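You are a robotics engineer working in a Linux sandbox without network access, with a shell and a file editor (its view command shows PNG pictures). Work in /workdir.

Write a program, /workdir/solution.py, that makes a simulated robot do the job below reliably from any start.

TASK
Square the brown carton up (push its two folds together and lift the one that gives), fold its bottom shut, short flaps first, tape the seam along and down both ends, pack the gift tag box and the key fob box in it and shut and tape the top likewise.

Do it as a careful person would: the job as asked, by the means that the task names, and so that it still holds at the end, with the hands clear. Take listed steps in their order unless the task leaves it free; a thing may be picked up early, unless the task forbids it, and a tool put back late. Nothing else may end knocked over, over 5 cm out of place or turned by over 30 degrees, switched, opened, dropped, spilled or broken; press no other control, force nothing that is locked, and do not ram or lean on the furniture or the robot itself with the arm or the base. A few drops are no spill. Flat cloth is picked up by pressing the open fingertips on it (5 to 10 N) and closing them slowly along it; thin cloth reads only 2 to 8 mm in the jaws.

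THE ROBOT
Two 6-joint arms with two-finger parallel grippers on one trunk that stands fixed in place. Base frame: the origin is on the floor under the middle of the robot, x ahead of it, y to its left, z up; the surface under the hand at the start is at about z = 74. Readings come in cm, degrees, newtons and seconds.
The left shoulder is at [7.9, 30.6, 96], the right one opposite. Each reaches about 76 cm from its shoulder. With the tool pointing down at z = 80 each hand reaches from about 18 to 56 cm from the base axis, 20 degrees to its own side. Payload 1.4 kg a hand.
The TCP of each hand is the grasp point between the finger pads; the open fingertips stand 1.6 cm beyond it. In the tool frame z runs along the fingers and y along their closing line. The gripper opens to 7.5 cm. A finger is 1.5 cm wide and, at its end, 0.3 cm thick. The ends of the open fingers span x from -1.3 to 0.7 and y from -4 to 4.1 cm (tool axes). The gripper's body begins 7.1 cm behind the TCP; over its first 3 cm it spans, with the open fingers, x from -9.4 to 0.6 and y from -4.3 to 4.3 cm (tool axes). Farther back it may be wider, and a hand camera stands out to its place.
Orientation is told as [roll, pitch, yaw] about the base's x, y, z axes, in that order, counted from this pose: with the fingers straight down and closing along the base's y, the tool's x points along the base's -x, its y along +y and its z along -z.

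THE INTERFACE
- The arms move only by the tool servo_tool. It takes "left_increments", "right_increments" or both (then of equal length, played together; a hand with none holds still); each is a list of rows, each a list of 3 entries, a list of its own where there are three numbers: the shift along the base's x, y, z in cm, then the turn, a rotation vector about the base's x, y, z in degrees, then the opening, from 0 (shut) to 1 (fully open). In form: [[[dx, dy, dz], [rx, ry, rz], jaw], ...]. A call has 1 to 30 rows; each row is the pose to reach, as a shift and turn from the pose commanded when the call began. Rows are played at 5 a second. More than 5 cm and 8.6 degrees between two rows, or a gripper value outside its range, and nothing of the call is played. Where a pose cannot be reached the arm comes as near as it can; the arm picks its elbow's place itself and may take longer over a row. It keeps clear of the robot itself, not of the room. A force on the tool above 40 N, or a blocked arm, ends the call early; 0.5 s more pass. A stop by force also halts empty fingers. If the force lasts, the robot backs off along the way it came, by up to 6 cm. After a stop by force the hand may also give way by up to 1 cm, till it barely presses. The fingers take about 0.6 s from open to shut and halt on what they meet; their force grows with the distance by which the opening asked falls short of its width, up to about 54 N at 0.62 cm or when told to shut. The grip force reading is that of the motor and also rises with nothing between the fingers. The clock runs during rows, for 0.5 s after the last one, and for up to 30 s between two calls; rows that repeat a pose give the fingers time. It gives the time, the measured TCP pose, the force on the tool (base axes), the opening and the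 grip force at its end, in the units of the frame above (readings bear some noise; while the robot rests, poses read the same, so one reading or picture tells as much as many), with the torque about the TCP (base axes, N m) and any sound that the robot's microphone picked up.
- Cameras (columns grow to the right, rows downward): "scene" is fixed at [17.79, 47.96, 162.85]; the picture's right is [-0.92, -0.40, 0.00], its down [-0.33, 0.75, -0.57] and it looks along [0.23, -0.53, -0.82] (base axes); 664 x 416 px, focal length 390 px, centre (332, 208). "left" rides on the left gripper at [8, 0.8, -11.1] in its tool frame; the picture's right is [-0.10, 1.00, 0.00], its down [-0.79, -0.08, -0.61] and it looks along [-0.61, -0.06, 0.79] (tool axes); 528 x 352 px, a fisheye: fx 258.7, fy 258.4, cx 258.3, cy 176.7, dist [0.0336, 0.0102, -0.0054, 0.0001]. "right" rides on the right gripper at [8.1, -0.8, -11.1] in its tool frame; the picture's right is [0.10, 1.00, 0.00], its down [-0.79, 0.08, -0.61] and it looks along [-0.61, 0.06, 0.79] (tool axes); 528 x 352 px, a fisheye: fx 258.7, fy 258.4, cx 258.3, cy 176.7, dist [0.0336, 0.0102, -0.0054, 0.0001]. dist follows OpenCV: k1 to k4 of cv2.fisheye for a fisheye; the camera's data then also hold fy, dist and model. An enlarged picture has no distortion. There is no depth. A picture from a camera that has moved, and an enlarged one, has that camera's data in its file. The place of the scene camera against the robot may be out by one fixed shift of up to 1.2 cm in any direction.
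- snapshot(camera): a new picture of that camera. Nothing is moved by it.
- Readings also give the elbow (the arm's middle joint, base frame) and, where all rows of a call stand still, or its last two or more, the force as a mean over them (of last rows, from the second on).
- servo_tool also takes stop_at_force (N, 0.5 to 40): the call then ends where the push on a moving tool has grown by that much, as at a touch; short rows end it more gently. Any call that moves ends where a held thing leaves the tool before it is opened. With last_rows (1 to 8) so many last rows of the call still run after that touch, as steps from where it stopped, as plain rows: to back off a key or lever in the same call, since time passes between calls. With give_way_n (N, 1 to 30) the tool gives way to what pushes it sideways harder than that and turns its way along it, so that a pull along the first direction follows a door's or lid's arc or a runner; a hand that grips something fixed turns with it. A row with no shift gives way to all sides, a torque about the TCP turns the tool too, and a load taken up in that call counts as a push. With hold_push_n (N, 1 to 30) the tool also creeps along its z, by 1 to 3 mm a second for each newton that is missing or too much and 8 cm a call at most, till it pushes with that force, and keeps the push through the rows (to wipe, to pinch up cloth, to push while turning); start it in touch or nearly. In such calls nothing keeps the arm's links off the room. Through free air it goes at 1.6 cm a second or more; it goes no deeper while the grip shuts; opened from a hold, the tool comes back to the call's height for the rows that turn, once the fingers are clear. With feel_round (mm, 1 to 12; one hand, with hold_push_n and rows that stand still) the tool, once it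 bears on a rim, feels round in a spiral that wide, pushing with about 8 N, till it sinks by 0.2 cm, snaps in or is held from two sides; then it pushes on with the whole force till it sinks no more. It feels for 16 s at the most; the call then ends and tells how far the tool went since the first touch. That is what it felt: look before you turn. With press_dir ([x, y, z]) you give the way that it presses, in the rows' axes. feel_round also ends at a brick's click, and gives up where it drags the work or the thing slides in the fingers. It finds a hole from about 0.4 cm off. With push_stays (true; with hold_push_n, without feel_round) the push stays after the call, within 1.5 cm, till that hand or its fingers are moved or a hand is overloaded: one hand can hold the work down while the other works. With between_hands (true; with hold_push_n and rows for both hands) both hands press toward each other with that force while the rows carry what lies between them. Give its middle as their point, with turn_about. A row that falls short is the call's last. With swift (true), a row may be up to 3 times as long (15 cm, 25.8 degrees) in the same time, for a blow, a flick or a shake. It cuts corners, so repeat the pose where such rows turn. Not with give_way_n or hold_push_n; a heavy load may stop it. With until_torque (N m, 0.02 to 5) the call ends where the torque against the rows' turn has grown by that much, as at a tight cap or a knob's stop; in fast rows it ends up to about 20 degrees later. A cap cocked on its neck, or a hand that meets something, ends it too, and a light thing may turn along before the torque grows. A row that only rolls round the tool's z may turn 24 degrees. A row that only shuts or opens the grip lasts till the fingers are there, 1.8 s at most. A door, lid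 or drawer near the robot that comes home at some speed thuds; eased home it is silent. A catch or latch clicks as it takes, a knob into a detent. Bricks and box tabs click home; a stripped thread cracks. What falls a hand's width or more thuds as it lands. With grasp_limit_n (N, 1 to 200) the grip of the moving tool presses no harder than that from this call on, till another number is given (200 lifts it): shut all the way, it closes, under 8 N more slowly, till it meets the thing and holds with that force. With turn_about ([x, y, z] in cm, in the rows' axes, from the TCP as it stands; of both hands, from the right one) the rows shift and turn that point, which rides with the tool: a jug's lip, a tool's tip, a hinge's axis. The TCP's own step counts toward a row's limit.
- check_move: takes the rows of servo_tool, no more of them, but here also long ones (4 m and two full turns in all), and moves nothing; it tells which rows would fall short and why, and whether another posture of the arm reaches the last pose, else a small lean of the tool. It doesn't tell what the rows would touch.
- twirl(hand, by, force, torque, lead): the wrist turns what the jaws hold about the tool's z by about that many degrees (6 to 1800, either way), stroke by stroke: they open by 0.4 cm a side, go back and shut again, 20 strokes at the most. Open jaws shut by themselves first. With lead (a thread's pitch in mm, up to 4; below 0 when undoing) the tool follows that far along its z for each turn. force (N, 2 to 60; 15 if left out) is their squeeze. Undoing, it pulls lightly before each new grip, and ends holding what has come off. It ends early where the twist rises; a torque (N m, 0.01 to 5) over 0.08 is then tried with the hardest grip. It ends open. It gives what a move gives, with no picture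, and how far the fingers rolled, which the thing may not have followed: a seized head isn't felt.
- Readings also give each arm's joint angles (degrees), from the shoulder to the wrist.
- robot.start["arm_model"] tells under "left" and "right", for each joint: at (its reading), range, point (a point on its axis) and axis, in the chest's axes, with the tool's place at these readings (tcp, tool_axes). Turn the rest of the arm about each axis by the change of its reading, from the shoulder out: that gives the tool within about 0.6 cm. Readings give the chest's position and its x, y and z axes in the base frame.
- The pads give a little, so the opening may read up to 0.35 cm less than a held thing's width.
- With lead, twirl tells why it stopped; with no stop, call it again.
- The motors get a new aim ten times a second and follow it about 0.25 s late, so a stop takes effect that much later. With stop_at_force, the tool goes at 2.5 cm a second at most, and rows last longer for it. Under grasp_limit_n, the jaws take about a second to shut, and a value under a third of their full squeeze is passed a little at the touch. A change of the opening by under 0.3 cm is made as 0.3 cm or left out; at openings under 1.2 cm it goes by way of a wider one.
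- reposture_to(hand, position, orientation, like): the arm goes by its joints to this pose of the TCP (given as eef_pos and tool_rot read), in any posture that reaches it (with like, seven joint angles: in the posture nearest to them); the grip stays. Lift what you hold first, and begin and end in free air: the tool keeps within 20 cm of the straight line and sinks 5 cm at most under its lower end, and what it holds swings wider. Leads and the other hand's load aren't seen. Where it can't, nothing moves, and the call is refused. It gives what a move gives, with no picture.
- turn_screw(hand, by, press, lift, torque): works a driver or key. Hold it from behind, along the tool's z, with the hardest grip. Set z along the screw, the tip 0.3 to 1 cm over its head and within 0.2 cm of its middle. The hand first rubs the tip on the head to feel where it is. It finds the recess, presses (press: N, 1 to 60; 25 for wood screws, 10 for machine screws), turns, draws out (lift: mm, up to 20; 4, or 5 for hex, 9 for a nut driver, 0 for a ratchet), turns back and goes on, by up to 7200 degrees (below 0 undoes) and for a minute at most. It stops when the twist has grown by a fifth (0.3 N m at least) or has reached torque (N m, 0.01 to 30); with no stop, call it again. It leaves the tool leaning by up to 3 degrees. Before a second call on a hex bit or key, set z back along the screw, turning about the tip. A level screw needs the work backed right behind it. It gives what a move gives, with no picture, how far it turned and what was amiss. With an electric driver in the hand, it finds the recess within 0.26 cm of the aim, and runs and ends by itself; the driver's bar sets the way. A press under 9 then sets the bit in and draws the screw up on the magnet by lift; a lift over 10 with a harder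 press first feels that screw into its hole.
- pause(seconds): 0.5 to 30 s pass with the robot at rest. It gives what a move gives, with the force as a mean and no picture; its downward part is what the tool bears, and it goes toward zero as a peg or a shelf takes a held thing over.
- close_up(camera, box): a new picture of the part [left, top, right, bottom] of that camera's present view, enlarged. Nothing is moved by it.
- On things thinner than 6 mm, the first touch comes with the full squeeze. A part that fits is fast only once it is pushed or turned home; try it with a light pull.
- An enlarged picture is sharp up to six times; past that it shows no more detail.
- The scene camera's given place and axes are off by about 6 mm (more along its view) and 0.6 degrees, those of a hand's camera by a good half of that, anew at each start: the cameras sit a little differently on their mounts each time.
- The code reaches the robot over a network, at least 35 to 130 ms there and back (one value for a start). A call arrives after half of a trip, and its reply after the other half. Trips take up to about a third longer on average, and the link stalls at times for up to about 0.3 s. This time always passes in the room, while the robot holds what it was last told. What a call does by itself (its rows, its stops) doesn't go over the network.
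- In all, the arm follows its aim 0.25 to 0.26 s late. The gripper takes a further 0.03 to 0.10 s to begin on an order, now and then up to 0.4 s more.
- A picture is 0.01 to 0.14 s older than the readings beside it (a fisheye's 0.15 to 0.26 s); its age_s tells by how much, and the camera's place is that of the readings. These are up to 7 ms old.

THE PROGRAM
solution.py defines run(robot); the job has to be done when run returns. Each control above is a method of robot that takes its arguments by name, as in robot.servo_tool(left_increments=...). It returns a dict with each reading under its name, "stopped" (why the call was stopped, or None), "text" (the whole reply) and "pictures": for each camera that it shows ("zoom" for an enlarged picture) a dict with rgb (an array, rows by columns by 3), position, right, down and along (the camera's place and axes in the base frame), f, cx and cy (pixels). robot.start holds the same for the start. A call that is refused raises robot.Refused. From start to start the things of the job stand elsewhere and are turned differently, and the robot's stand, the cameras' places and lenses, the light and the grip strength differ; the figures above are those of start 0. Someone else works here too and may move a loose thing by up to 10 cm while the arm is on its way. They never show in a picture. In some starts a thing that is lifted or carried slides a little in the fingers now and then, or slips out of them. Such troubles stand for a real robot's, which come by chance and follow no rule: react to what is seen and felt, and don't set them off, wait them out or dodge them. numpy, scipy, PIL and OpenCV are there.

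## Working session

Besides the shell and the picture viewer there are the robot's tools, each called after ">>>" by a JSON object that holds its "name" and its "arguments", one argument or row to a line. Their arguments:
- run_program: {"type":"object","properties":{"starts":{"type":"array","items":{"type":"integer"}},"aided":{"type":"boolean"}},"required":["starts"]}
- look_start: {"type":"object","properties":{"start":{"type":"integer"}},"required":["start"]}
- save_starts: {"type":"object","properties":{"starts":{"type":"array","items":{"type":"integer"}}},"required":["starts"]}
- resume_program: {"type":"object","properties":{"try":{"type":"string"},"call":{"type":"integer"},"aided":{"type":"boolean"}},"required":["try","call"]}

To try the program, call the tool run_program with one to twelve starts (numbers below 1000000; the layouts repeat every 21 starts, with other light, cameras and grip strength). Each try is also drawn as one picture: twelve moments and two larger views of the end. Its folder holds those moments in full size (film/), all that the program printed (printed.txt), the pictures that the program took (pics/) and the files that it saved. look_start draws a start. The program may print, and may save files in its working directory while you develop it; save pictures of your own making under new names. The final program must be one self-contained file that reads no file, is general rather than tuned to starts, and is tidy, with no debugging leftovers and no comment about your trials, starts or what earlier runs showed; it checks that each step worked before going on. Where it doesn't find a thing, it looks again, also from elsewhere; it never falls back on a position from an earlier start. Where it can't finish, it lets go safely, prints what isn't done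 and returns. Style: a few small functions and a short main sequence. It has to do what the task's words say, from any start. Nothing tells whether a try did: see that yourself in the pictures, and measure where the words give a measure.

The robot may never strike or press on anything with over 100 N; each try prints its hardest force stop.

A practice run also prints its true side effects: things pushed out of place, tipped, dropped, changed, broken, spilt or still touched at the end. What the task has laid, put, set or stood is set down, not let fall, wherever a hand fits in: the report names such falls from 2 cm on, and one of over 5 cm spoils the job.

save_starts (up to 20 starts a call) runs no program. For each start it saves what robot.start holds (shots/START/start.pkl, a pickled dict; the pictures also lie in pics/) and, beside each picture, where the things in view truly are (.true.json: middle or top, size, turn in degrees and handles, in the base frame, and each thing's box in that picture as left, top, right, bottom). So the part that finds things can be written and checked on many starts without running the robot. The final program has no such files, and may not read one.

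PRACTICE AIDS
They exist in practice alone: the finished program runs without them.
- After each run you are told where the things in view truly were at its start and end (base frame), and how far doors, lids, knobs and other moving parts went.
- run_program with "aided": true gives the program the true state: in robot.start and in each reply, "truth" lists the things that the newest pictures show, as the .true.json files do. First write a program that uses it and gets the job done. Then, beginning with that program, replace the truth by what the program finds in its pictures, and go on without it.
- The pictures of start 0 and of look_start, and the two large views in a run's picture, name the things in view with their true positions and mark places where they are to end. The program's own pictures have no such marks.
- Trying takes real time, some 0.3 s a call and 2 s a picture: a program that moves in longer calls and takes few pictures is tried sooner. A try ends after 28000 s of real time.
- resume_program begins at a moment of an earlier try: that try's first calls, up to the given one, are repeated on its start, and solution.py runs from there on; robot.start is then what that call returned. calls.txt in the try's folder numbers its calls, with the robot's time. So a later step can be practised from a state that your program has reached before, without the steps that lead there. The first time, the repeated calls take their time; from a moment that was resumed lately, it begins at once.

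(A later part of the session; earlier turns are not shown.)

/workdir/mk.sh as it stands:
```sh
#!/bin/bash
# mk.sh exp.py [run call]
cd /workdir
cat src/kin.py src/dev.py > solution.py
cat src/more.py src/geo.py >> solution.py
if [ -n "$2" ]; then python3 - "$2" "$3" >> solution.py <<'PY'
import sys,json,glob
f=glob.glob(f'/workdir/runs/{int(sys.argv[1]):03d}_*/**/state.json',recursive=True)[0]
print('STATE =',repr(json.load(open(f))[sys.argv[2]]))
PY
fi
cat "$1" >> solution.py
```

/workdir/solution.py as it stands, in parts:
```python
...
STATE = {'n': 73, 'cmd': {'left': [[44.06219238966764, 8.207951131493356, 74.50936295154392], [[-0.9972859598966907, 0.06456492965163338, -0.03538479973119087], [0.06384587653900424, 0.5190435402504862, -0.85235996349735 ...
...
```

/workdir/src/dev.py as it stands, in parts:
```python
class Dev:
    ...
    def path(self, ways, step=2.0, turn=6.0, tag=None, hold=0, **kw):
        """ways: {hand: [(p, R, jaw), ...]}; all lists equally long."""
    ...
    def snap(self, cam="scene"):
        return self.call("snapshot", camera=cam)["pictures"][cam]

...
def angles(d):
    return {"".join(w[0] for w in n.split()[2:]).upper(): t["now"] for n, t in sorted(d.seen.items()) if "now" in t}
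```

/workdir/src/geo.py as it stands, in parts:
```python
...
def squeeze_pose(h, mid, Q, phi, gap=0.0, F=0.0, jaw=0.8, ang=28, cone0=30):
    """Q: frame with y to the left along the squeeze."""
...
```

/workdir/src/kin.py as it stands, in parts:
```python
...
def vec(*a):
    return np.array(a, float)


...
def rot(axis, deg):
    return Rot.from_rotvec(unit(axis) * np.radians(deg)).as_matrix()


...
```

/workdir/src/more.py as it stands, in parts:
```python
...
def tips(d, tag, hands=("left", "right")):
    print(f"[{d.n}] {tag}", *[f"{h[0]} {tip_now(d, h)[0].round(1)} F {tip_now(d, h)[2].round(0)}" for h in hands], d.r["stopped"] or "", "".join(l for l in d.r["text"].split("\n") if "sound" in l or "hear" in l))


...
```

View /workdir/tmp/m.png

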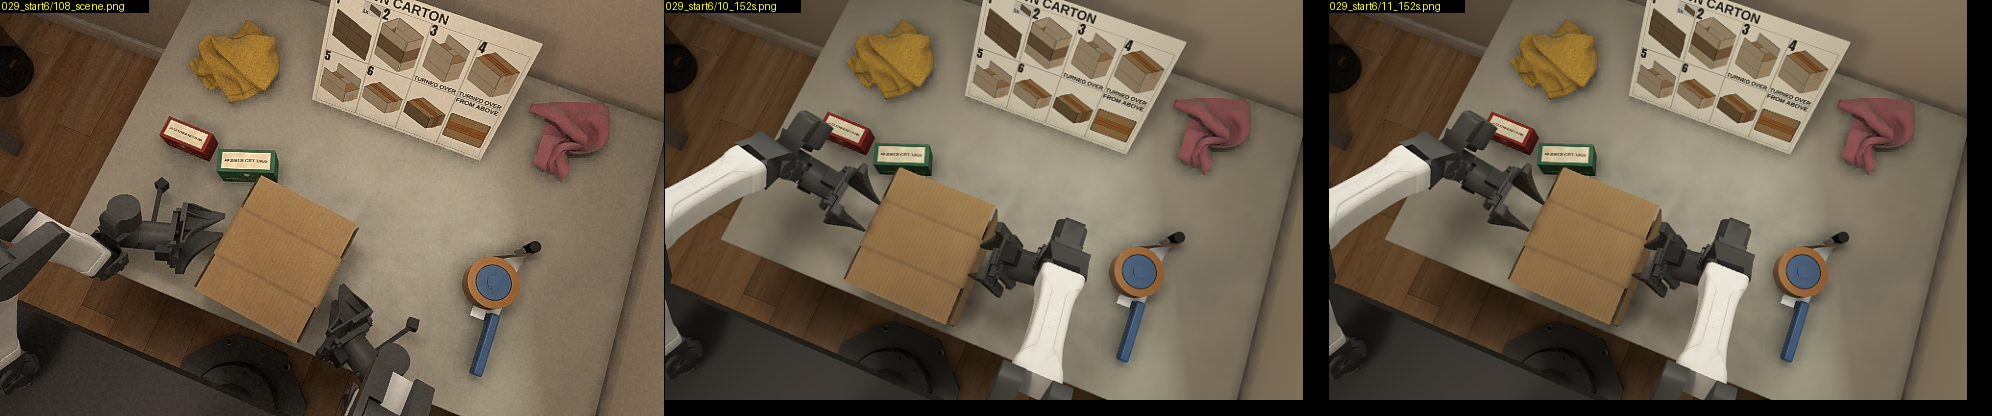

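```bash
cd /workdir && cat > exp/e18.py <<'E'

def run(robot):
    d = Dev(robot)
    d.snap()
    l, r = (np.array(d.truth[f"brown carton {n} wall"]["centre"]) for n in ("left", "right"))
    S = STATE["truth"]
    mid = vec(43.25, -5.95, 82)
    Q = rot(Z, -6)
    both = lambda *a, **k: {h: [squeeze_pose(h, *a, **k)] for h in ("left", "right")}
    def tell():
        print("   ", [(n, d.seen[f"brown carton {n}"]["centre"]) for n in ("left wall", "right wall", "back top flap", "back bottom flap") if f"brown carton {n}" in d.seen], angles(d).get("LW"))
    tell()
    for z in (82.5, 83, 84, 85):
        d.path(both(vec(*mid[:2], z), Q, 0, F=6), step=0.5); tips(d, f"z {z}"); tell()
    d.snap("left"); d.snap("right"); d.snap()
    for phi in (5, 10, 20):
        d.path(both(vec(*mid[:2], 87), Q, phi, F=6), step=0.5, turn=3); tips(d, f"phi {phi}"); tell()
    d.snap("left"); d.snap("right"); d.snap()
E
./mk.sh exp/e18.py 29 82
```

```text
(no output)
```

>>> {"name": "resume_program", "arguments": {
  "try": "runs/029_start6",
  "call": 82,
  "aided": true
}}

```text
start 6: the program ran to its end; ended at 155 s after 14 calls; force stops 0; side effects: carton right is still touched; carton left is still touched; picture: runs/030_start6/film.png
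truly, at the start (base frame, cm): brown carton middle [51.2, -11.2, 74.2], turned -90.0 degrees; gift tag box middle [60.7, 9.0, 77.7], turned -160.0 degrees; brown carton inside top [46.7, -11.2, 81.8], turned -90.0 degrees; key fob box middle [51.6, 20.3, 77.0], turned -180.0 degrees; brown carton back bottom flap middle [42.3, -26.2, 75.1], turned to 0.0 degrees (shut 90.0, open 0.0); blue tape gun middle [52.2, -50.2, 76.9], turned 0.0 degrees; brown carton back wall middle [51.2, -26.2, 75.1], turned to 178.0 degrees (shut 90.0, open 0.0)
truly, at the end (base frame, cm): brown carton middle [44.5, -5.2, 78.2], turned -91.0 degrees; gift tag box middle [60.7, 9.1, 77.7], turned -160.0 degrees; key fob box middle [61.9, 24.5, 77.0], turned 179.0 degrees; brown carton right wall middle [44.3, -16.3, 89.8], turned to 62.7 degrees (shut 90.0, open 0.0); brown carton right bottom flap middle [35.8, -16.2, 89.8], turned to -0.0 degrees (shut 90.0, open 0.0); brown carton left wall middle [44.6, 4.5, 81.8], turned to 62.7 degrees (shut 90.0, open 0.0); brown carton left bottom flap middle [36.1, 4.6, 81.8], turned to 0.0 degrees (shut 90.0, open 0.0); brown carton left top flap middle [53.1, 4.4, 81.8], turned to 0.4 degrees (shut 90.0, open 0.0); brown carton right top flap middle [52.8, -16.5, 89.8], turned to -0.0 degrees (shut 90.0, open 0.0); brown carton back wall middle [44.4, -6.6, 93.4], turned to 117.3 degrees (shut 90.0, open 0.0); brown carton back bottom flap middle [35.6, -6.5, 93.4], turned to 0.0 degrees (shut 90.0, open 0.0); brown carton back top flap middle [53.3, -6.7, 93.4], turned to 0.0 degrees (shut 90.0, open 0.0); brown carton front bottom flap middle [35.6, -5.1, 78.2], turned to 0.5 degrees (shut 90.0, open 0.0); brown carton front top flap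 middle [53.3, -5.3, 78.2], turned to 1.1 degrees (shut 90.0, open 0.0); blue tape gun middle [52.2, -50.2, 76.9], turned 0.0 degrees
truly, parts that move: brown carton back bottom flap turns from 90 (shut) to 0 (open) degrees: 0 at the start, 0 to 0 on the way, 0 at the end; brown carton back wall turns from 90 (shut) to 0 (open) degrees: 178 at the start, 90.4 to 178 on the way, 117.3 at the end; brown carton left wall turns from 90 (shut) to 0 (open) degrees: 83.2 at the start, 62.7 to 89.6 on the way, 62.7 at the end; brown carton right wall turns from 90 (shut) to 0 (open) degrees: 83.2 at the start, 62.7 to 89.6 on the way, 62.7 at the end; brown carton left bottom flap turns from 90 (shut) to 0 (open) degrees: 0 at the start, 0 to 0 on the way, 0 at the end; brown carton left top flap turns from 90 (shut) to 0 (open) degrees: 0.4 at the start, 0.4 to 0.4 on the way, 0.4 at the end; brown carton right top flap turns from 90 (shut) to 0 (open) degrees: -0 at the start, -0 to -0 on the way, -0 at the end; brown carton right bottom flap turns from 90 (shut) to 0 (open) degrees: -0 at the start, -0 to -0 on the way, -0 at the end
    [('left wall', [44.8, 5.0, 81.9]), ('right wall', [42.5, -17.3, 81.9]), ('back top flap', [52.5, -7.1, 89.5]), ('back bottom flap', [34.8, -5.3, 89.5])] 89.6
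[84] z 82.5 l [44.6  5.4 82.2] F [ 1.  5. -0.] r [ 42.  -17.2  82.4] F [-2. -6.  1.]  
    [('left wall', [44.9, 5.0, 81.9]), ('right wall', [42.4, -17.3, 82.0]), ('back top flap', [52.5, -7.1, 89.6]), ('back bottom flap', [34.9, -5.2, 89.7])] 89.6
[85] z 83 l [44.5  5.4 82.5] F [ 1.  5. -1.] r [ 41.9 -17.1  82.7] F [-2. -6.  1.]  
    [('left wall', [44.8, 5.0, 82.1]), ('right wall', [42.3, -17.3, 82.2]), ('back top flap', [52.5, -7.2, 89.7]), ('back bottom flap', [34.9, -5.1, 90.0])] 89.6
[86] z 84 l [44.4  5.4 83.6] F [-0.  6. -0.] r [ 42.  -17.1  83.7] F [-1. -5. -0.]  
    [('left wall', [44.6, 5.0, 83.2]), ('right wall', [42.4, -17.2, 83.3]), ('back top flap', [52.5, -7.1, 90.8]), ('back bottom flap', [34.8, -5.3, 91.1])] 89.4
[87] z 85 l [44.4  5.4 84.5] F [ 0.  6. -0.] r [ 42.  -17.1  84.7] F [-1. -5. -0.]  
    [('left wall', [44.7, 5.0, 84.1]), ('right wall', [42.4, -17.2, 84.3]), ('back top flap', [52.5, -7.1, 91.7]), ('back bottom flap', [34.9, -5.2, 92.1])] 89.4
[91] phi 5 l [44.4  5.4 86.3] F [ 1.  5. -1.] r [ 41.9 -17.1  86.7] F [-1. -5. -1.]  
    [('left wall', [44.6, 5.0, 86.0]), ('right wall', [42.2, -17.2, 86.2]), ('back top flap', [53.0, -7.1, 92.7]), ('back bottom flap', [35.5, -5.3, 94.7])] 89.3
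[92] phi 10 l [44.2  5.  86.8] F [ 1.  4. -0.] r [ 42.2 -17.   87.3] F [-0. -5.  0.]  
    [('left wall', [44.7, 4.7, 81.9]), ('right wall', [43.1, -17.1, 86.6]), ('back top flap', [52.8, -7.0, 91.9]), ('back bottom flap', [35.0, -5.7, 91.9])] 75.4
[93] phi 20 l [43.7  4.3 87.3] F [0. 2. 0.] r [ 41.4 -16.2  87.2] F [-1. -2. -0.]  
    [('left wall', [44.6, 4.5, 81.8]), ('right wall', [44.3, -16.3, 89.8]), ('back top flap', [53.3, -6.7, 93.4]), ('back bottom flap', [35.6, -6.5, 93.4])] 62.7
```

```bash
cd /workdir && cat > exp/e18.py <<'E'

def run(robot):
    d = Dev(robot)
    d.snap()
    mid = vec(43.25, -5.95, 82)
    Q = rot(Z, -6)
    both = lambda *a, **k: {h: [squeeze_pose(h, *a, **k)] for h in ("left", "right")}
    def tell():
        print("   ", [(n, d.seen[f"brown carton {n}"]["centre"]) for n in ("left wall", "right wall", "back top flap", "back bottom flap") if f"brown carton {n}" in d.seen], angles(d).get("LW"))
    for phi, z in ((0, 83), (5, 83.5), (10, 84.5), (15, 85.3), (20, 86), (30, 87.5), (40, 88.5), (50, 89), (60, 89.2), (70, 88.9)):
        d.path(both(vec(*mid[:2], z), Q, phi, F=6), step=0.5, turn=3); tips(d, f"phi {phi}"); tell()
        if angles(d).get("LW") < 80: break
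    print(d.r["text"][:1500])
    d.snap("left"); d.snap("right"); d.snap()
E
./mk.sh exp/e18.py 29 82
```

```text
(no output)
```

>>> {"name": "resume_program", "arguments": {
  "try": "runs/029_start6",
  "call": 82,
  "aided": true
}}

```text
start 6: the program ran to its end; ended at 156 s after 12 calls; force stops 0; side effects: carton right is still touched; carton left is still touched; carton right bottom is still touched; picture: runs/031_start6/film.png
truly, at the start (base frame, cm): brown carton middle [51.2, -11.2, 74.2], turned -90.0 degrees; gift tag box middle [60.7, 9.0, 77.7], turned -160.0 degrees; brown carton inside top [46.7, -11.2, 81.8], turned -90.0 degrees; key fob box middle [51.6, 20.3, 77.0], turned -180.0 degrees; brown carton back bottom flap middle [42.3, -26.2, 75.1], turned to 0.0 degrees (shut 90.0, open 0.0); blue tape gun middle [52.2, -50.2, 76.9], turned 0.0 degrees; brown carton back wall middle [51.2, -26.2, 75.1], turned to 178.0 degrees (shut 90.0, open 0.0)
truly, at the end (base frame, cm): brown carton middle [44.8, -3.6, 76.5], turned -93.0 degrees; gift tag box middle [60.7, 9.1, 77.7], turned -160.0 degrees; key fob box middle [61.9, 24.5, 77.0], turned 179.0 degrees; brown carton right wall middle [44.2, -15.9, 86.4], turned to 66.4 degrees (shut 90.0, open 0.0); brown carton right bottom flap middle [35.7, -15.4, 86.3], turned to 0.4 degrees (shut 90.0, open 0.0); brown carton left wall middle [45.3, 5.9, 81.8], turned to 66.4 degrees (shut 90.0, open 0.0); brown carton left bottom flap middle [36.8, 6.4, 81.8], turned to 0.0 degrees (shut 90.0, open 0.0); brown carton right top flap middle [52.7, -16.4, 86.3], turned to -0.0 degrees (shut 90.0, open 0.0); brown carton left top flap middle [53.8, 5.5, 81.7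], turned to 0.4 degrees (shut 90.0, open 0.0); brown carton back wall middle [44.7, -6.4, 91.6], turned to 113.6 degrees (shut 90.0, open 0.0); brown carton back bottom flap middle [35.8, -6.0, 91.6], turned to 0.0 degrees (shut 90.0, open 0.0); brown carton back top flap middle [53.6, -6.9, 91.6], turned to 0.0 degrees (shut 90.0, open 0.0); brown carton front bottom flap middle [36.0, -3.1, 76.5], turned to 0.4 degrees (shut 90.0, open 0.0); brown carton front top flap middle [53.7, -4.0, 76.6], turned to 1.2 degrees (shut 90.0, open 0.0); blue tape gun middle [52.2, -50.2, 76.9], turned 0.0 degrees
truly, parts that move: brown carton back bottom flap turns from 90 (shut) to 0 (open) degrees: 0 at the start, 0 to 0 on the way, 0 at the end; brown carton back wall turns from 90 (shut) to 0 (open) degrees: 178 at the start, 90.3 to 178 on the way, 113.6 at the end; brown carton left wall turns from 90 (shut) to 0 (open) degrees: 89.6 at the start, 66.4 to 89.7 on the way, 66.4 at the end; brown carton right wall turns from 90 (shut) to 0 (open) degrees: 89.6 at the start, 66.4 to 89.7 on the way, 66.4 at the end; brown carton right bottom flap turns from 90 (shut) to 0 (open) degrees: -0 at the start, -0 to 0.4 on the way, 0.4 at the end; brown carton left top flap turns from 90 (shut) to 0 (open) degrees: 0.4 at the start, 0.4 to 0.4 on the way, 0.4 at the end; brown carton left bottom flap turns from 90 (shut) to 0 (open) degrees: 0 at the start, 0 to 0 on the way, 0 at the end; brown carton right top flap turns from 90 (shut) to 0 (open) degrees: -0 at the start, -0 to -0 on the way, -0 at the end
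 6. -0.] r [ 42.  -17.1  83.3] F [-1. -6.  1.]  
    [('left wall', [44.7, 5.0, 82.8]), ('right wall', [42.4, -17.2, 82.8]), ('back top flap', [53.0, -7.1, 89.7]), ('back bottom flap', [35.4, -5.3, 91.3])] 89.7
[86] phi 10 l [44.3  5.4 84.3] F [-1.  7.  1.] r [ 41.9 -17.2  84.3] F [-1. -6.  1.]  
    [('left wall', [45.5, 4.8, 81.9]), ('right wall', [42.9, -17.3, 83.6]), ('back top flap', [53.0, -7.3, 90.4]), ('back bottom flap', [35.4, -5.2, 90.4])] 85.8
[87] phi 15 l [44.3  5.3 85.1] F [-0.  6.  0.] r [ 42.1 -17.2  85.1] F [-0. -5.  0.]  
    [('left wall', [45.6, 4.9, 81.9]), ('right wall', [43.2, -17.3, 83.3]), ('back top flap', [53.2, -7.3, 90.3]), ('back bottom flap', [35.6, -5.4, 90.3])] 85.4
[88] phi 20 l [44.3  5.2 85.8] F [ 1.  5. -0.] r [ 41.9 -17.3  85.7] F [-1. -6.  0.]  
    [('left wall', [45.6, 4.8, 81.9]), ('right wall', [43.4, -17.4, 83.1]), ('back top flap', [53.3, -7.3, 90.2]), ('back bottom flap', [35.6, -5.5, 90.2])] 85.4
[89] phi 30 l [44.3  5.2 87.2] F [ 1.  5. -1.] r [ 41.9 -17.3  87.1] F [-1. -5. -0.]  
    [('left wall', [45.6, 4.9, 81.9]), ('right wall', [43.4, -17.4, 83.0]), ('back top flap', [53.3, -7.3, 90.1]), ('back bottom flap', [35.6, -5.6, 90.1])] 85.3
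[90] phi 40 l [44.2  5.1 88.7] F [0. 6. 1.] r [ 42.  -17.3  88.2] F [-0. -5. -0.]  
    [('left wall', [45.6, 5.1, 81.9]), ('right wall', [43.8, -17.2, 82.6]), ('back top flap', [53.5, -7.1, 89.9]), ('back bottom flap', [35.8, -5.7, 89.9])] 85.1
[91] phi 50 l [44.1  4.7 89.3] F [1. 4. 0.] r [ 41.9 -16.7  89. ] F [ 0. -3. -1.]  
    [('left wall', [45.5, 5.9, 81.8]), ('right wall', [44.2, -16.1, 85.4]), ('back top flap', [53.6, -6.9, 91.2]), ('back bottom flap', [35.9, -5.8, 91.2])] 70.1
t: 155.9
left_eef_pos: [44.39, 5.86, 90.89]
left_tool_rot: [29.5, -62.6, -124.7]
left_force: [-4.9, 1.0, -1.1]
left_ft_torque: [0.02, -0.01, 0.01]
left_finger_gap: 6.04
left_grip_force: 0.4
left_joint angles: [15.6, 25.8, 0.0, 105.8, 20.4, 27.0, -73.5]
left_elbow: [19.01, 26.41, 119.79]
right_eef_pos: [41.57, -18.25, 89.31]
right_tool_rot: [-21.8, -61.3, 104.9]
right_force: [-2.8, -1.3, -1.1]
right_ft_torque: [-0.01, 0.01, 0.07]
right_finger_gap: 6.0
right_grip_force: 0.0
right_joint angles: [-1.5, 16.2, 0.0, 120.4, 27.8, 27.6, -83.9]
right_elbow: [15.3, -30.21, 121.4]
left joints allow a turn about the tool's z of: [40.0, -200.0]
right joints allow a turn about the tool's z of: [210.0, -30.0]
chest position: [0.0, -0.0, 96.0]
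chest axes: [[1.0, 0.0, 0.0], [0.0, 1.0, 0.0], [0.0, 0.0, 1.0]]
```

```bash
cd /workdir; ls; ls exp src runs | head -120; cat mk.sh
```

```text
exp
fit2.py
fit3.py
fitcam.py
last.sh
mk.sh
mont.py
pic.py
pics
runs
shots
solution.py
src
start0
td.py
tmp
exp:
e1.py
e10.py
e11.py
e12.py
e13.py
e14.py
e15.py
e16.py
e17.py
e18.py
e2.py
e3.py
e4.py
e5.py
e6.py
e7.py
e8.py
e9.py

runs:
002_start1
003_start1
004_start1
005_start6
006_start16
007_start16
008_start13
008_start6
009_start6
010_start6
011_start6
012_start6
013_start6
014_start6
015_start6
016_start6
017_start6
018_start6
019_start6
020_start6
021_start6
022_start6
023_start6
024_start6
025_start6
026_start6
027_start6
028_start6
029_start6
030_start6
031_start6

src:
dev.py
geo.py
kin.py
more.py
#!/bin/bash
# mk.sh exp.py [run call]
cd /workdir
cat src/kin.py src/dev.py > solution.py
cat src/more.py src/geo.py >> solution.py
if [ -n "$2" ]; then python3 - "$2" "$3" >> solution.py <<'PY'
import sys,json,glob
f=glob.glob(f'/workdir/runs/{int(sys.argv[1]):03d}_*/**/state.json',recursive=True)[0]
print('STATE =',repr(json.load(open(f))[sys.argv[2]]))
PY
fi
cat "$1" >> solution.py
```

```bash
cd /workdir; cat src/kin.py src/dev.py src/more.py src/geo.py
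```

```text
import numpy as np
import cv2
from scipy.spatial.transform import Rotation as Rot
np.set_printoptions(precision=2, suppress=True, linewidth=160)

DOWN = np.diag([-1.0, 1.0, -1.0])
X, Y, Z = np.eye(3)


def vec(*a):
    return np.array(a, float)


def unit(v):
    return np.asarray(v, float) / np.linalg.norm(v)


def rot(axis, deg):
    return Rot.from_rotvec(unit(axis) * np.radians(deg)).as_matrix()


def rotvec(R):
    return Rot.from_matrix(R).as_rotvec(degrees=True)


def from_rotvec(v):
    return Rot.from_rotvec(v, degrees=True).as_matrix()


def from_rpy(rpy):
    return Rot.from_euler("xyz", rpy, degrees=True).as_matrix() @ DOWN


def to_rpy(R):
    return Rot.from_matrix(R @ DOWN.T).as_euler("xyz", degrees=True)


def tool_axes(z, x=None, y=None):
    z = unit(z)
    if x is None:
        x = np.cross(y, z)
    x = unit(x - z * (z @ x))
    return np.column_stack([x, np.cross(z, x), z])


LIMITS = np.array([[-148, 148], [-88, 118], [2, 175], [-88, 88], [-88, 88], [-118, 118]], float)


def base_of(hand):
    return vec(6, 30 if hand == "left" else -30, 96)


def joints_of(hand, reading):
    a = reading
    s = -1 if hand == "left" else 1
    return vec(s * a[0], a[1], a[3], a[4], s * (a[5] - 90), s * a[6])


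def reading_of(hand, q):
    s = -1 if hand == "left" else 1
    return [s * q[0], q[1], 0.0, q[2], q[3], 90 + s * q[4], s * q[5]]


def fk(hand, q):
    R = rot(Z, q[0]); p = base_of(hand) + R @ vec(2, 0, 0); pts = [p]
    R = R @ rot(Y, q[1]); p = p + R @ vec(0, 0, 26.4); pts.append(p)
    R = R @ rot(Y, q[2] - 90); p = p + R @ vec(24.5, 0, 6); pts.append(p)
    R = R @ rot(Y, q[3]); p = p + R @ vec(7.4, 0, 0); pts.append(p)
    R = R @ rot(Z, -q[4]) @ rot(X, q[5]) @ np.array([[0, 0, 1], [0, 1, 0], [-1, 0, 0.]])
    p = p + R @ vec(4.4, 0, 16.63); pts.append(p)
    return p, R, np.array(pts)


def ik(hand, p, R):
    """Joint angles for a tool pose, or None when it is out of the arm's length."""
    w = p - R @ vec(4.4, 0, 16.63) - base_of(hand)
    q1 = np.degrees(np.arctan2(w[1], w[0]))
    A = rot(Z, -q1)
    z, w = A @ R[:, 2], A @ w
    q5 = -np.degrees(np.arcsin(np.clip(z[1], -1, 1)))
    pitch = np.degrees(np.arctan2(-z[2], z[0]))
    B = rot(Y, pitch) @ rot(Z, -q5)
    y = B.T @ A @ R[:, 1]
    q6 = np.degrees(np.arctan2(y[2], y[1]))
    j = w - rot(Y, pitch) @ vec(7.4, 0, 0) - vec(2, 0, 0)
    d, a, b = np.hypot(j[0], j[2]), 26.4, np.hypot(24.5, 6)
    if not abs(a - b) < d < a + b:
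        return None
    q2 = np.degrees(np.arctan2(j[0], j[2]) - np.arccos((a * a + d * d - b * b) / (2 * a * d)))
    q3 = np.degrees(np.pi - np.arccos((a * a + b * b - d * d) / (2 * a * b)) + np.arctan2(6, 24.5))
    q4 = (pitch - q2 - q3 + 90 + 180) % 360 - 180
    return vec(q1, q2, q3, q4, q5, q6)


def margin(hand, p, R):
    q = ik(hand, p, R)
    if q is None:
        return -99.0
    return float(min((q - LIMITS[:, 0]).min(), (LIMITS[:, 1] - q).min(), q[2] - 13.8 - 10))


def project(cam, pts):
    d = np.asarray(pts, float) - cam["position"]
    x, y, z = d @ cam["right"], d @ cam["down"], d @ cam["along"]
    if cam.get("model") == "fisheye":
        r = np.hypot(x, y) + 1e-9
        t = np.arctan2(r, z)
        k = cam["dist"]
        s = t * (1 + t**2 * (k[0] + t**2 * (k[1] + t**2 * (k[2] + t**2 * k[3])))) / r
    else:
        s = 1 / np.maximum(z, 1e-3)
    return np.stack([cam["cx"] + cam["f"] * x * s, cam["cy"] + cam.get("fy", cam["f"]) * y * s], -1)


def rays(cam, px):
    px = np.asarray(px, float)
    x, y = (px[..., 0] - cam["cx"]) / cam["f"], (px[..., 1] - cam["cy"]) / cam.get("fy", cam["f"])
    z = np.ones_like(x)
    if cam.get("model") == "fisheye":
        r = np.hypot(x, y) + 1e-9
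        k, t = cam["dist"], r
        for _ in range(8):
            t = r / (1 + t**2 * (k[0] + t**2 * (k[1] + t**2 * (k[2] + t**2 * k[3]))))
        x, y, z = x * np.sin(t) / r, y * np.sin(t) / r, np.cos(t)
    d = x[..., None] * cam["right"] + y[..., None] * cam["down"] + z[..., None] * cam["along"]
    return d / np.linalg.norm(d, axis=-1, keepdims=True)


def on_plane(cam, px, height):
    d = rays(cam, px)
    return cam["position"] + d * ((height - cam["position"][2]) / d[..., 2])[..., None]


class Dev:
    def __init__(self, robot):
        self.robot = robot
        self.n = 0
        self.take(robot.start)
        self.cmd = {h: (self.p[h].copy(), self.R[h].copy()) for h in ("left", "right")}
        self.jaw = {h: (1.0 if self.r[h + "_finger_gap"] > 7.3 else 0.0) for h in ("left", "right")}
        self.mem = {}
        self.log = {}
        if "STATE" in globals():
            self.n = STATE["n"]
            self.cmd = {h: (np.array(v[0]), np.array(v[1])) for h, v in STATE["cmd"].items()}
            self.jaw = STATE["jaw"]
            self.mem = STATE["mem"]
            self.truth = {**STATE["truth"], **getattr(self, "truth", {})}

    def save(self):
        import json
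        self.log[self.n] = json.loads(json.dumps({"n": self.n, "cmd": self.cmd, "jaw": self.jaw, "mem": self.mem, "truth": getattr(self, "truth", {}),
              "p": self.p, "R": self.R}, default=lambda a: a.tolist()))
        json.dump(self.log, open("state.json", "w"))

    def take(self, r):
        if "left_eef_pos" in r:
            self.r = r
            self.p = {h: np.array(r[h + "_eef_pos"], float) for h in ("left", "right")}
            self.R = {h: from_rpy(r[h + "_tool_rot"]) for h in ("left", "right")}
        if r.get("truth"):
            self.seen = {t["name"]: t for t in r["truth"]}
            self.truth = {**getattr(self, "truth", {}), **self.seen}
        return r

    def call(self, name, **kw):
        self.n += 1
        r = self.take(getattr(self.robot, name)(**kw))
        self.save()
        return r

    def show(self, tag, hands=("left", "right")):
        for h in hands:
            r = self.r
            print(f"[{self.n}] {tag} {h[0]} p", self.p[h], "rpy", to_rpy(self.R[h]), "err", self.p[h] - self.cmd[h][0], rotvec(self.R[h] @ self.cmd[h][1].T).round(1),
                  "F", r[h + "_force"], "T", r[h + "_ft_torque"], "gap", r[h + "_finger_gap"], r[h + "_grip_force"], r["stopped"] or "")

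    def path(self, ways, step=2.0, turn=6.0, tag=None, hold=0, **kw):
        """ways: {hand: [(p, R, jaw), ...]}; all lists equally long."""
        hands = list(ways)
        rows = {h: [] for h in hands}
        cur = {h: (*self.cmd[h], self.jaw[h]) for h in hands}
        for k in range(len(ways[hands[0]])):
            nxt = {}
            for h in hands:
                w = list(ways[h][k]) + [None] * 2
                nxt[h] = tuple(cur[h][i] if w[i] is None else w[i] for i in range(3))
            n = max(max(np.linalg.norm(nxt[h][0] - cur[h][0]) / step, np.linalg.norm(rotvec(nxt[h][1] @ cur[h][1].T)) / turn) for h in hands)
            n = max(1, int(np.ceil(n - 1e-6)))
            for h in hands:
                w = rotvec(nxt[h][1] @ cur[h][1].T)
                for i in range(1, n + 1):
                    rows[h].append((cur[h][0] + (nxt[h][0] - cur[h][0]) * i / n, from_rotvec(w * i / n) @ cur[h][1], nxt[h][2]))
            cur = nxt
        for h in hands:
            rows[h] += [rows[h][-1]] * hold
        r = None
        while rows[hands[0]]:
            args = {}
            m = 0
            while m < min(30, len(rows[hands[0]])) and all(np.linalg.norm(rotvec(rows[h][m][1] @ self.cmd[h][1].T)) < 170 for h in hands):
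                m += 1
            for h in hands:
                p0, R0 = self.cmd[h]
                part, rows[h] = rows[h][:m], rows[h][m:]
                args[h + "_increments"] = [[(p - p0).tolist(), rotvec(R @ R0.T).tolist(), float(j)] for p, R, j in part]
                self.cmd[h], self.jaw[h] = (part[-1][0].copy(), part[-1][1].copy()), part[-1][2]
            r = self.call("servo_tool", **args, **kw)
            if "short" in r["text"].split("truth")[0]:
                print("SHORT", self.n, [l for l in r["text"].split("\n") if "short" in l][:2])
                raise SystemExit
            if r["stopped"]:
                for h in hands:
                    self.cmd[h] = (self.p[h].copy(), self.R[h].copy())
                self.save()
                break
        if tag:
            self.show(tag, hands)
        return r

    def go(self, h, p=None, R=None, jaw=None, **kw):
        return self.path({h: [(None if p is None else np.array(p, float), R, jaw)]}, **kw)

    def rel(self, h, d, w=None, jaw=None, **kw):
        return self.go(h, self.cmd[h][0] + np.array(d, float), None if w is None else from_rotvec(w) @ self.cmd[h][1], jaw, **kw)

    def snap(self, cam="scene"):
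        return self.call("snapshot", camera=cam)["pictures"][cam]

    def zoom(self, cam, box):
        return self.call("close_up", camera=cam, box=[int(b) for b in box])["pictures"]["zoom"]

    def zoom_at(self, pts, cam, name="scene", pad=5):
        px = project(cam, np.array(pts, float))
        lo, hi = px.min(0) - pad, px.max(0) + pad
        H, W = cam["rgb"].shape[:2]
        return self.zoom(name, [max(0, lo[0]), max(0, lo[1]), min(W, hi[0]), min(H, hi[1])])

    def tell(self, *keys):
        for n, t in self.seen.items():
            if not keys or any(k in n for k in keys):
                print("     ", n.replace("brown carton", "C"), {k: v for k, v in t.items() if k in ("centre", "top", "yaw", "tilt", "now", "pivot", "axis", "handles", "foot_top_z") or k not in ("name", "size", "moves", "shut_open", "box")})


def cube(c, r):
    r = np.ones(3) * r
    return [np.array(c) + r * vec(a, b, d) for a in (-1, 1) for b in (-1, 1) for d in (-1, 1)]


def aim(az, tilt, roll=0.0):
    """Tool tilted from straight down toward azimuth az, then rolled about its own z."""
    return rot(Z, az) @ rot(Y, -tilt) @ DOWN @ rot(Z, roll)


def tcp_for(tip, R):
    return np.array(tip, float) - R @ vec(-0.3, 0, 1.6)


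def angles(d):
    return {"".join(w[0] for w in n.split()[2:]).upper(): t["now"] for n, t in sorted(d.seen.items()) if "now" in t}


CAL = {6: {"right": [0.07, -0.53, 0.57, -1.58, 0.18, 1.87], "left": [-0.1, 0.6, 0.2, 1.0, -2.2, -0.9]},
       13: {"right": [-0.7, 0.2, -0.14, 0.4, -1.25, 0.8], "left": [1.4, 1.3, -0.46, 1.7, 2.35, 1.3]}}
SID = 6


def to_read(h, p, R):
    q = ik(h, np.array(p, float), R)
    assert q is not None, ("unreachable", h, p, to_rpy(R))
    assert margin(h, np.array(p, float), R) > 0, ("limit", h, p, q)
    return fk(h, q - CAL[SID][h])[:2]


def to_true(h, p, R):
    return fk(h, ik(h, np.array(p, float), R) + CAL[SID][h])[:2]


def tgo(d, h, p, R, jaw=None, **kw):
    return d.go(h, *to_read(h, p, R), jaw, **kw)


def tpath(d, ways, **kw):
    return d.path({h: [(*to_read(h, w[0], w[1]), w[2] if len(w) > 2 else None) for w in ws] for h, ws in ways.items()}, **kw)


def touch(d, h, direction=-Z, depth=3.0, step=0.4, lag=0.45):
    for k in range(int(depth / step)):
        d.rel(h, np.array(direction) * step, step=0.2)
        e = (d.cmd[h][0] - d.p[h]) @ direction
        if e > lag:
            break
    return d.p[h].copy()


def look_pose(target, az, elev, dist, h="left"):
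    """Tool pose whose camera looks at target from that direction."""
    along = rot(Z, az) @ rot(Y, elev) @ X
    R = aim(az, 90 - elev - 37.6)
    return np.array(target, float) - along * dist - R @ vec(8, 0, -11.1), R


ROLLER = vec(23.55, -3.35, 0)


def gun_axes(u, alpha):
    a = np.radians(alpha)
    xg, yg = -np.cos(a) * u - np.sin(a) * Z, -np.sin(a) * u + np.cos(a) * Z
    return np.column_stack([xg, yg, np.cross(xg, yg)])


def gun_tool(roller, G, grasp):
    gp, gR = grasp
    return np.array(roller, float) + G @ (np.array(gp) - ROLLER), G @ np.array(gR)


def qerr(d, h):
    return ik(h, *d.cmd[h]) - ik(h, d.p[h], d.R[h])


def jac(h, q, point):
    p, R, P = fk(h, q)
    a = rot(Z, q[0]) @ Y
    a5 = -(rot(Z, q[0]) @ rot(Y, q[1] + q[2] - 90 + q[3]) @ Z)
    axes = [Z, a, a, a, a5, R[:, 2]]
    org = [base_of(h), P[0], P[1], P[2], P[3], P[3]]
    return np.array([np.cross(x, point - o) for x, o in zip(axes, org)]) / 100, np.array(axes)


K = vec(80, 80, 80, 10, 10, 10)
GUN_COM, GUN_W = vec(11, 1.2, 0), 4.3


def loaded(h, p, R, loads):
    """Command pose such that the hand sits at true p, R under the loads [(point, force)]."""
    q = ik(h, np.array(p, float), R)
    assert q is not None, ("unreachable", h, p, to_rpy(R))
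    tau = sum(jac(h, q, pt)[0] @ np.array(f, float) for pt, f in loads)
    qc = q - CAL[SID][h] - np.degrees(tau / K)
    assert np.all(qc > LIMITS[:, 0]) and np.all(qc < LIMITS[:, 1]), ("limit", qc)
    return fk(h, qc)[:2]


def gun_cmd(d, roller, G, push=(0, 0, 0)):
    p, R = gun_tool(roller, G, d.mem["grasp"])
    roller = np.array(roller, float)
    return loaded("right", p, R, [(roller + G @ (GUN_COM - ROLLER), -Z * GUN_W), (roller, -np.array(push, float))])


def gun_now(d):
    gp, gR = map(np.array, d.mem["grasp"])
    p, R = to_true("right", d.p["right"], d.R["right"])
    G = R @ gR.T
    roller = p + G @ (ROLLER - gp)
    q = ik("right", p, R)
    tau = -np.radians(qerr(d, "right")) * K - jac("right", q, roller + G @ (GUN_COM - ROLLER))[0] @ (-Z * GUN_W)
    W = 1 / vec(.5, .6, .5, .08, .08, .06)
    F = np.linalg.lstsq(jac("right", q, roller)[0] * W[:, None], tau * W, rcond=None)[0]
    return roller, G, F


def gun_show(d, tag):
    roller, G, F = gun_now(d)
    print(f"[{d.n}] {tag} roller", roller.round(1), "alpha", round(np.degrees(np.arctan2(-G[2, 0], G[2, 1])), 1), "axis", G[:, 2].round(2), "Fext", F.round(1), d.r["right_finger_gap"], d.r["stopped"] or "",
          [l for l in d.r["text"].split("\n") if "sound" in l or "hear" in l] or "")


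TIP = vec(-0.3, 0, 1.6)


OFF = {"left": TIP, "right": TIP}


def tip_cmd(h, tip, R, push=(0, 0, 0), jaw=None):
    return (*loaded(h, np.array(tip, float) - R @ OFF[h], R, [(np.array(tip, float), -np.array(push, float))]), jaw)


def tip_now(d, h):
    p, R = to_true(h, d.p[h], d.R[h])
    tip = p + R @ OFF[h]
    q = ik(h, p, R)
    W = 1 / vec(.5, .6, .5, .08, .08, .06)
    F = np.linalg.lstsq(jac(h, q, tip)[0] * W[:, None], -np.radians(qerr(d, h)) * K * W, rcond=None)[0]
    return tip, R, F


def tips(d, tag, hands=("left", "right")):
    print(f"[{d.n}] {tag}", *[f"{h[0]} {tip_now(d, h)[0].round(1)} F {tip_now(d, h)[2].round(0)}" for h in hands], d.r["stopped"] or "", "".join(l for l in d.r["text"].split("\n") if "sound" in l or "hear" in l))


def scene_of(d):
    sc = {k: np.array(v) for k, v in d.mem["sc"].items()}; sc["rgb"] = np.zeros((416, 664, 3))
    return sc


def body(d):
    t = d.truth["brown carton"]
    return {k: t[k] for k in ("centre", "yaw", "tilt")}



def settle(d, goals, n=4, tol=0.04):
    """goals: {hand: (tip, R)}; nudges the command until the measured tip is there."""
    off = {h: np.zeros(3) for h in goals}
    for k in range(n):
        d.path({h: [tip_cmd(h, g[0] + off[h], g[1])] for h, g in goals.items()}, step=0.5, hold=1)
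        e = {h: g[0] - tip_now(d, h)[0] for h, g in goals.items()}
        if max(abs(x[2]) for x in e.values()) < tol: break
        for h in goals: off[h] += e[h] * 0.9
    return off


def hand_points(jaw=0.0):
    """Surface points of the gripper in the tool frame: (fingers, rest)."""
    zs, xs, ys = [1.6, -0.8, -2, -3.4, -4.7, -5.6, -6.6], [-0.7, -2.8, -3.8, -5, -7, -9.5, -9.5], [.25, .6, 1, 1.6, 2.2, 2.6, 2.6]
    fing = []
    for z in np.arange(1.6, -6.7, -0.5):
        x0, t = np.interp(-z, -np.array(zs), xs), np.interp(-z, -np.array(zs), ys)
        for x in np.linspace(x0, 0.65, int((0.65 - x0) / 0.6) + 2):
            for y in (0, t):
                fing += [(x, s * (3.75 * jaw + y), z) for s in (-1, 1)]
    rest = [(x, y, z) for x in np.linspace(-9.5, .6, 15) for y in np.linspace(-4.3, 4.3, 13) for z in (-7, -8.2, -9.4) if abs(y) > 4 or x < -9 or x > .5 or z == -7]
    rest += [(-4.4 + r * np.cos(a), r * np.sin(a), z) for a in np.arange(0, 6.28, .3) for z in np.arange(-10, -22.1, -.8) for r in [2.9 if z > -15 else 3.6]]
    rest += [(x, 0, -12.5) for x in np.arange(-1, 8, .5)] + [(8.5 + a, b, -12.5 + c) for a, c in ((1.6, 0), (-1.6, 0), (0, 1.6), (0, -1.6), (.8, .8), (.8, -.8)) for b in (-1.9, 0, 1.9)]
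    return np.array(fing), np.array(rest)


T = 0.35


def carton_panels(c, A, theta=90, flaps=None):
    """c: front wall's middle; A: columns u (along the front wall), w (toward the top), n (into the carton). Boxes (name, centre, axes, half)."""
    flaps = flaps or {}
    u, w, n = A.T
    t = np.radians(theta)
    s = u * np.cos(t) + n * np.sin(t)
    L = c - 11 * u + n * T / 2
    out = []
    for name, a, e, ln, hh, inward in (("F", L, u, 22, 5.05, n), ("R", L + 22 * u, s, 15, 4.7, np.cross(s, w)), ("B", L + 15 * s, u, 22, 5.05, -n), ("L", L, s, 15, 4.7, -np.cross(s, w))):
        mid = a + e * ln / 2 - inward * T / 2
        out.append((name, mid, np.column_stack([e, w, inward]), vec(ln / 2, hh, T / 2)))
        for end, sg in (("B", -1), ("T", 1)):
            f = np.radians(flaps.get(name + end + "F", 0))
            dd = sg * w * np.cos(f) + inward * np.sin(f)
            out.append((name + end + "F", mid + sg * w * hh + dd * 3.8, np.column_stack([e, dd, np.cross(e, dd)]), vec(ln / 2 - .3, 3.8, T / 2)))
    return out


def box_dist(P, box):
    q = np.abs((P - box[1]) @ box[2]) - box[3]


def clearance(p, R, jaw, boxes, skip_tip=1.0):
    fing, rest = hand_points(jaw)
    out = {}
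    for part, P in (("fing", fing[fing[:, 2] < 1.6 - skip_tip]), ("body", rest)):
        P = P @ R.T + p
        dd = [(round(float(box_dist(P, b).min()), 1), b[0]) for b in boxes] + [(round(float(P[:, 2].min() - 74), 1), "table")]
        out[part] = min(dd)
    return out


def frame_from_truth(d):
    """Front wall's middle and axes from whichever truth entries are in view."""
    t = d.truth
    C = t["brown carton"]
    return np.array(C["centre"]), C


def squeeze_pose(h, mid, Q, phi, gap=0.0, F=0.0, jaw=0.8, ang=28, cone0=30):
    """Q: frame with y to the left along the squeeze."""
    s = 1 if h == "left" else -1
    a = np.radians(ang)
    R = Q @ rot(Y, phi + cone0) @ tool_axes(vec(np.sin(a), -s * np.cos(a), 0), x=vec(np.cos(a), s * np.sin(a), 0))
    y = Q[:, 1] * s
    tip = mid + y * (11.35 + gap)
    return (*loaded(h, tip - R @ vec(-0.6, 0, 1.6), R, [(tip, y * F)]), jaw)
```

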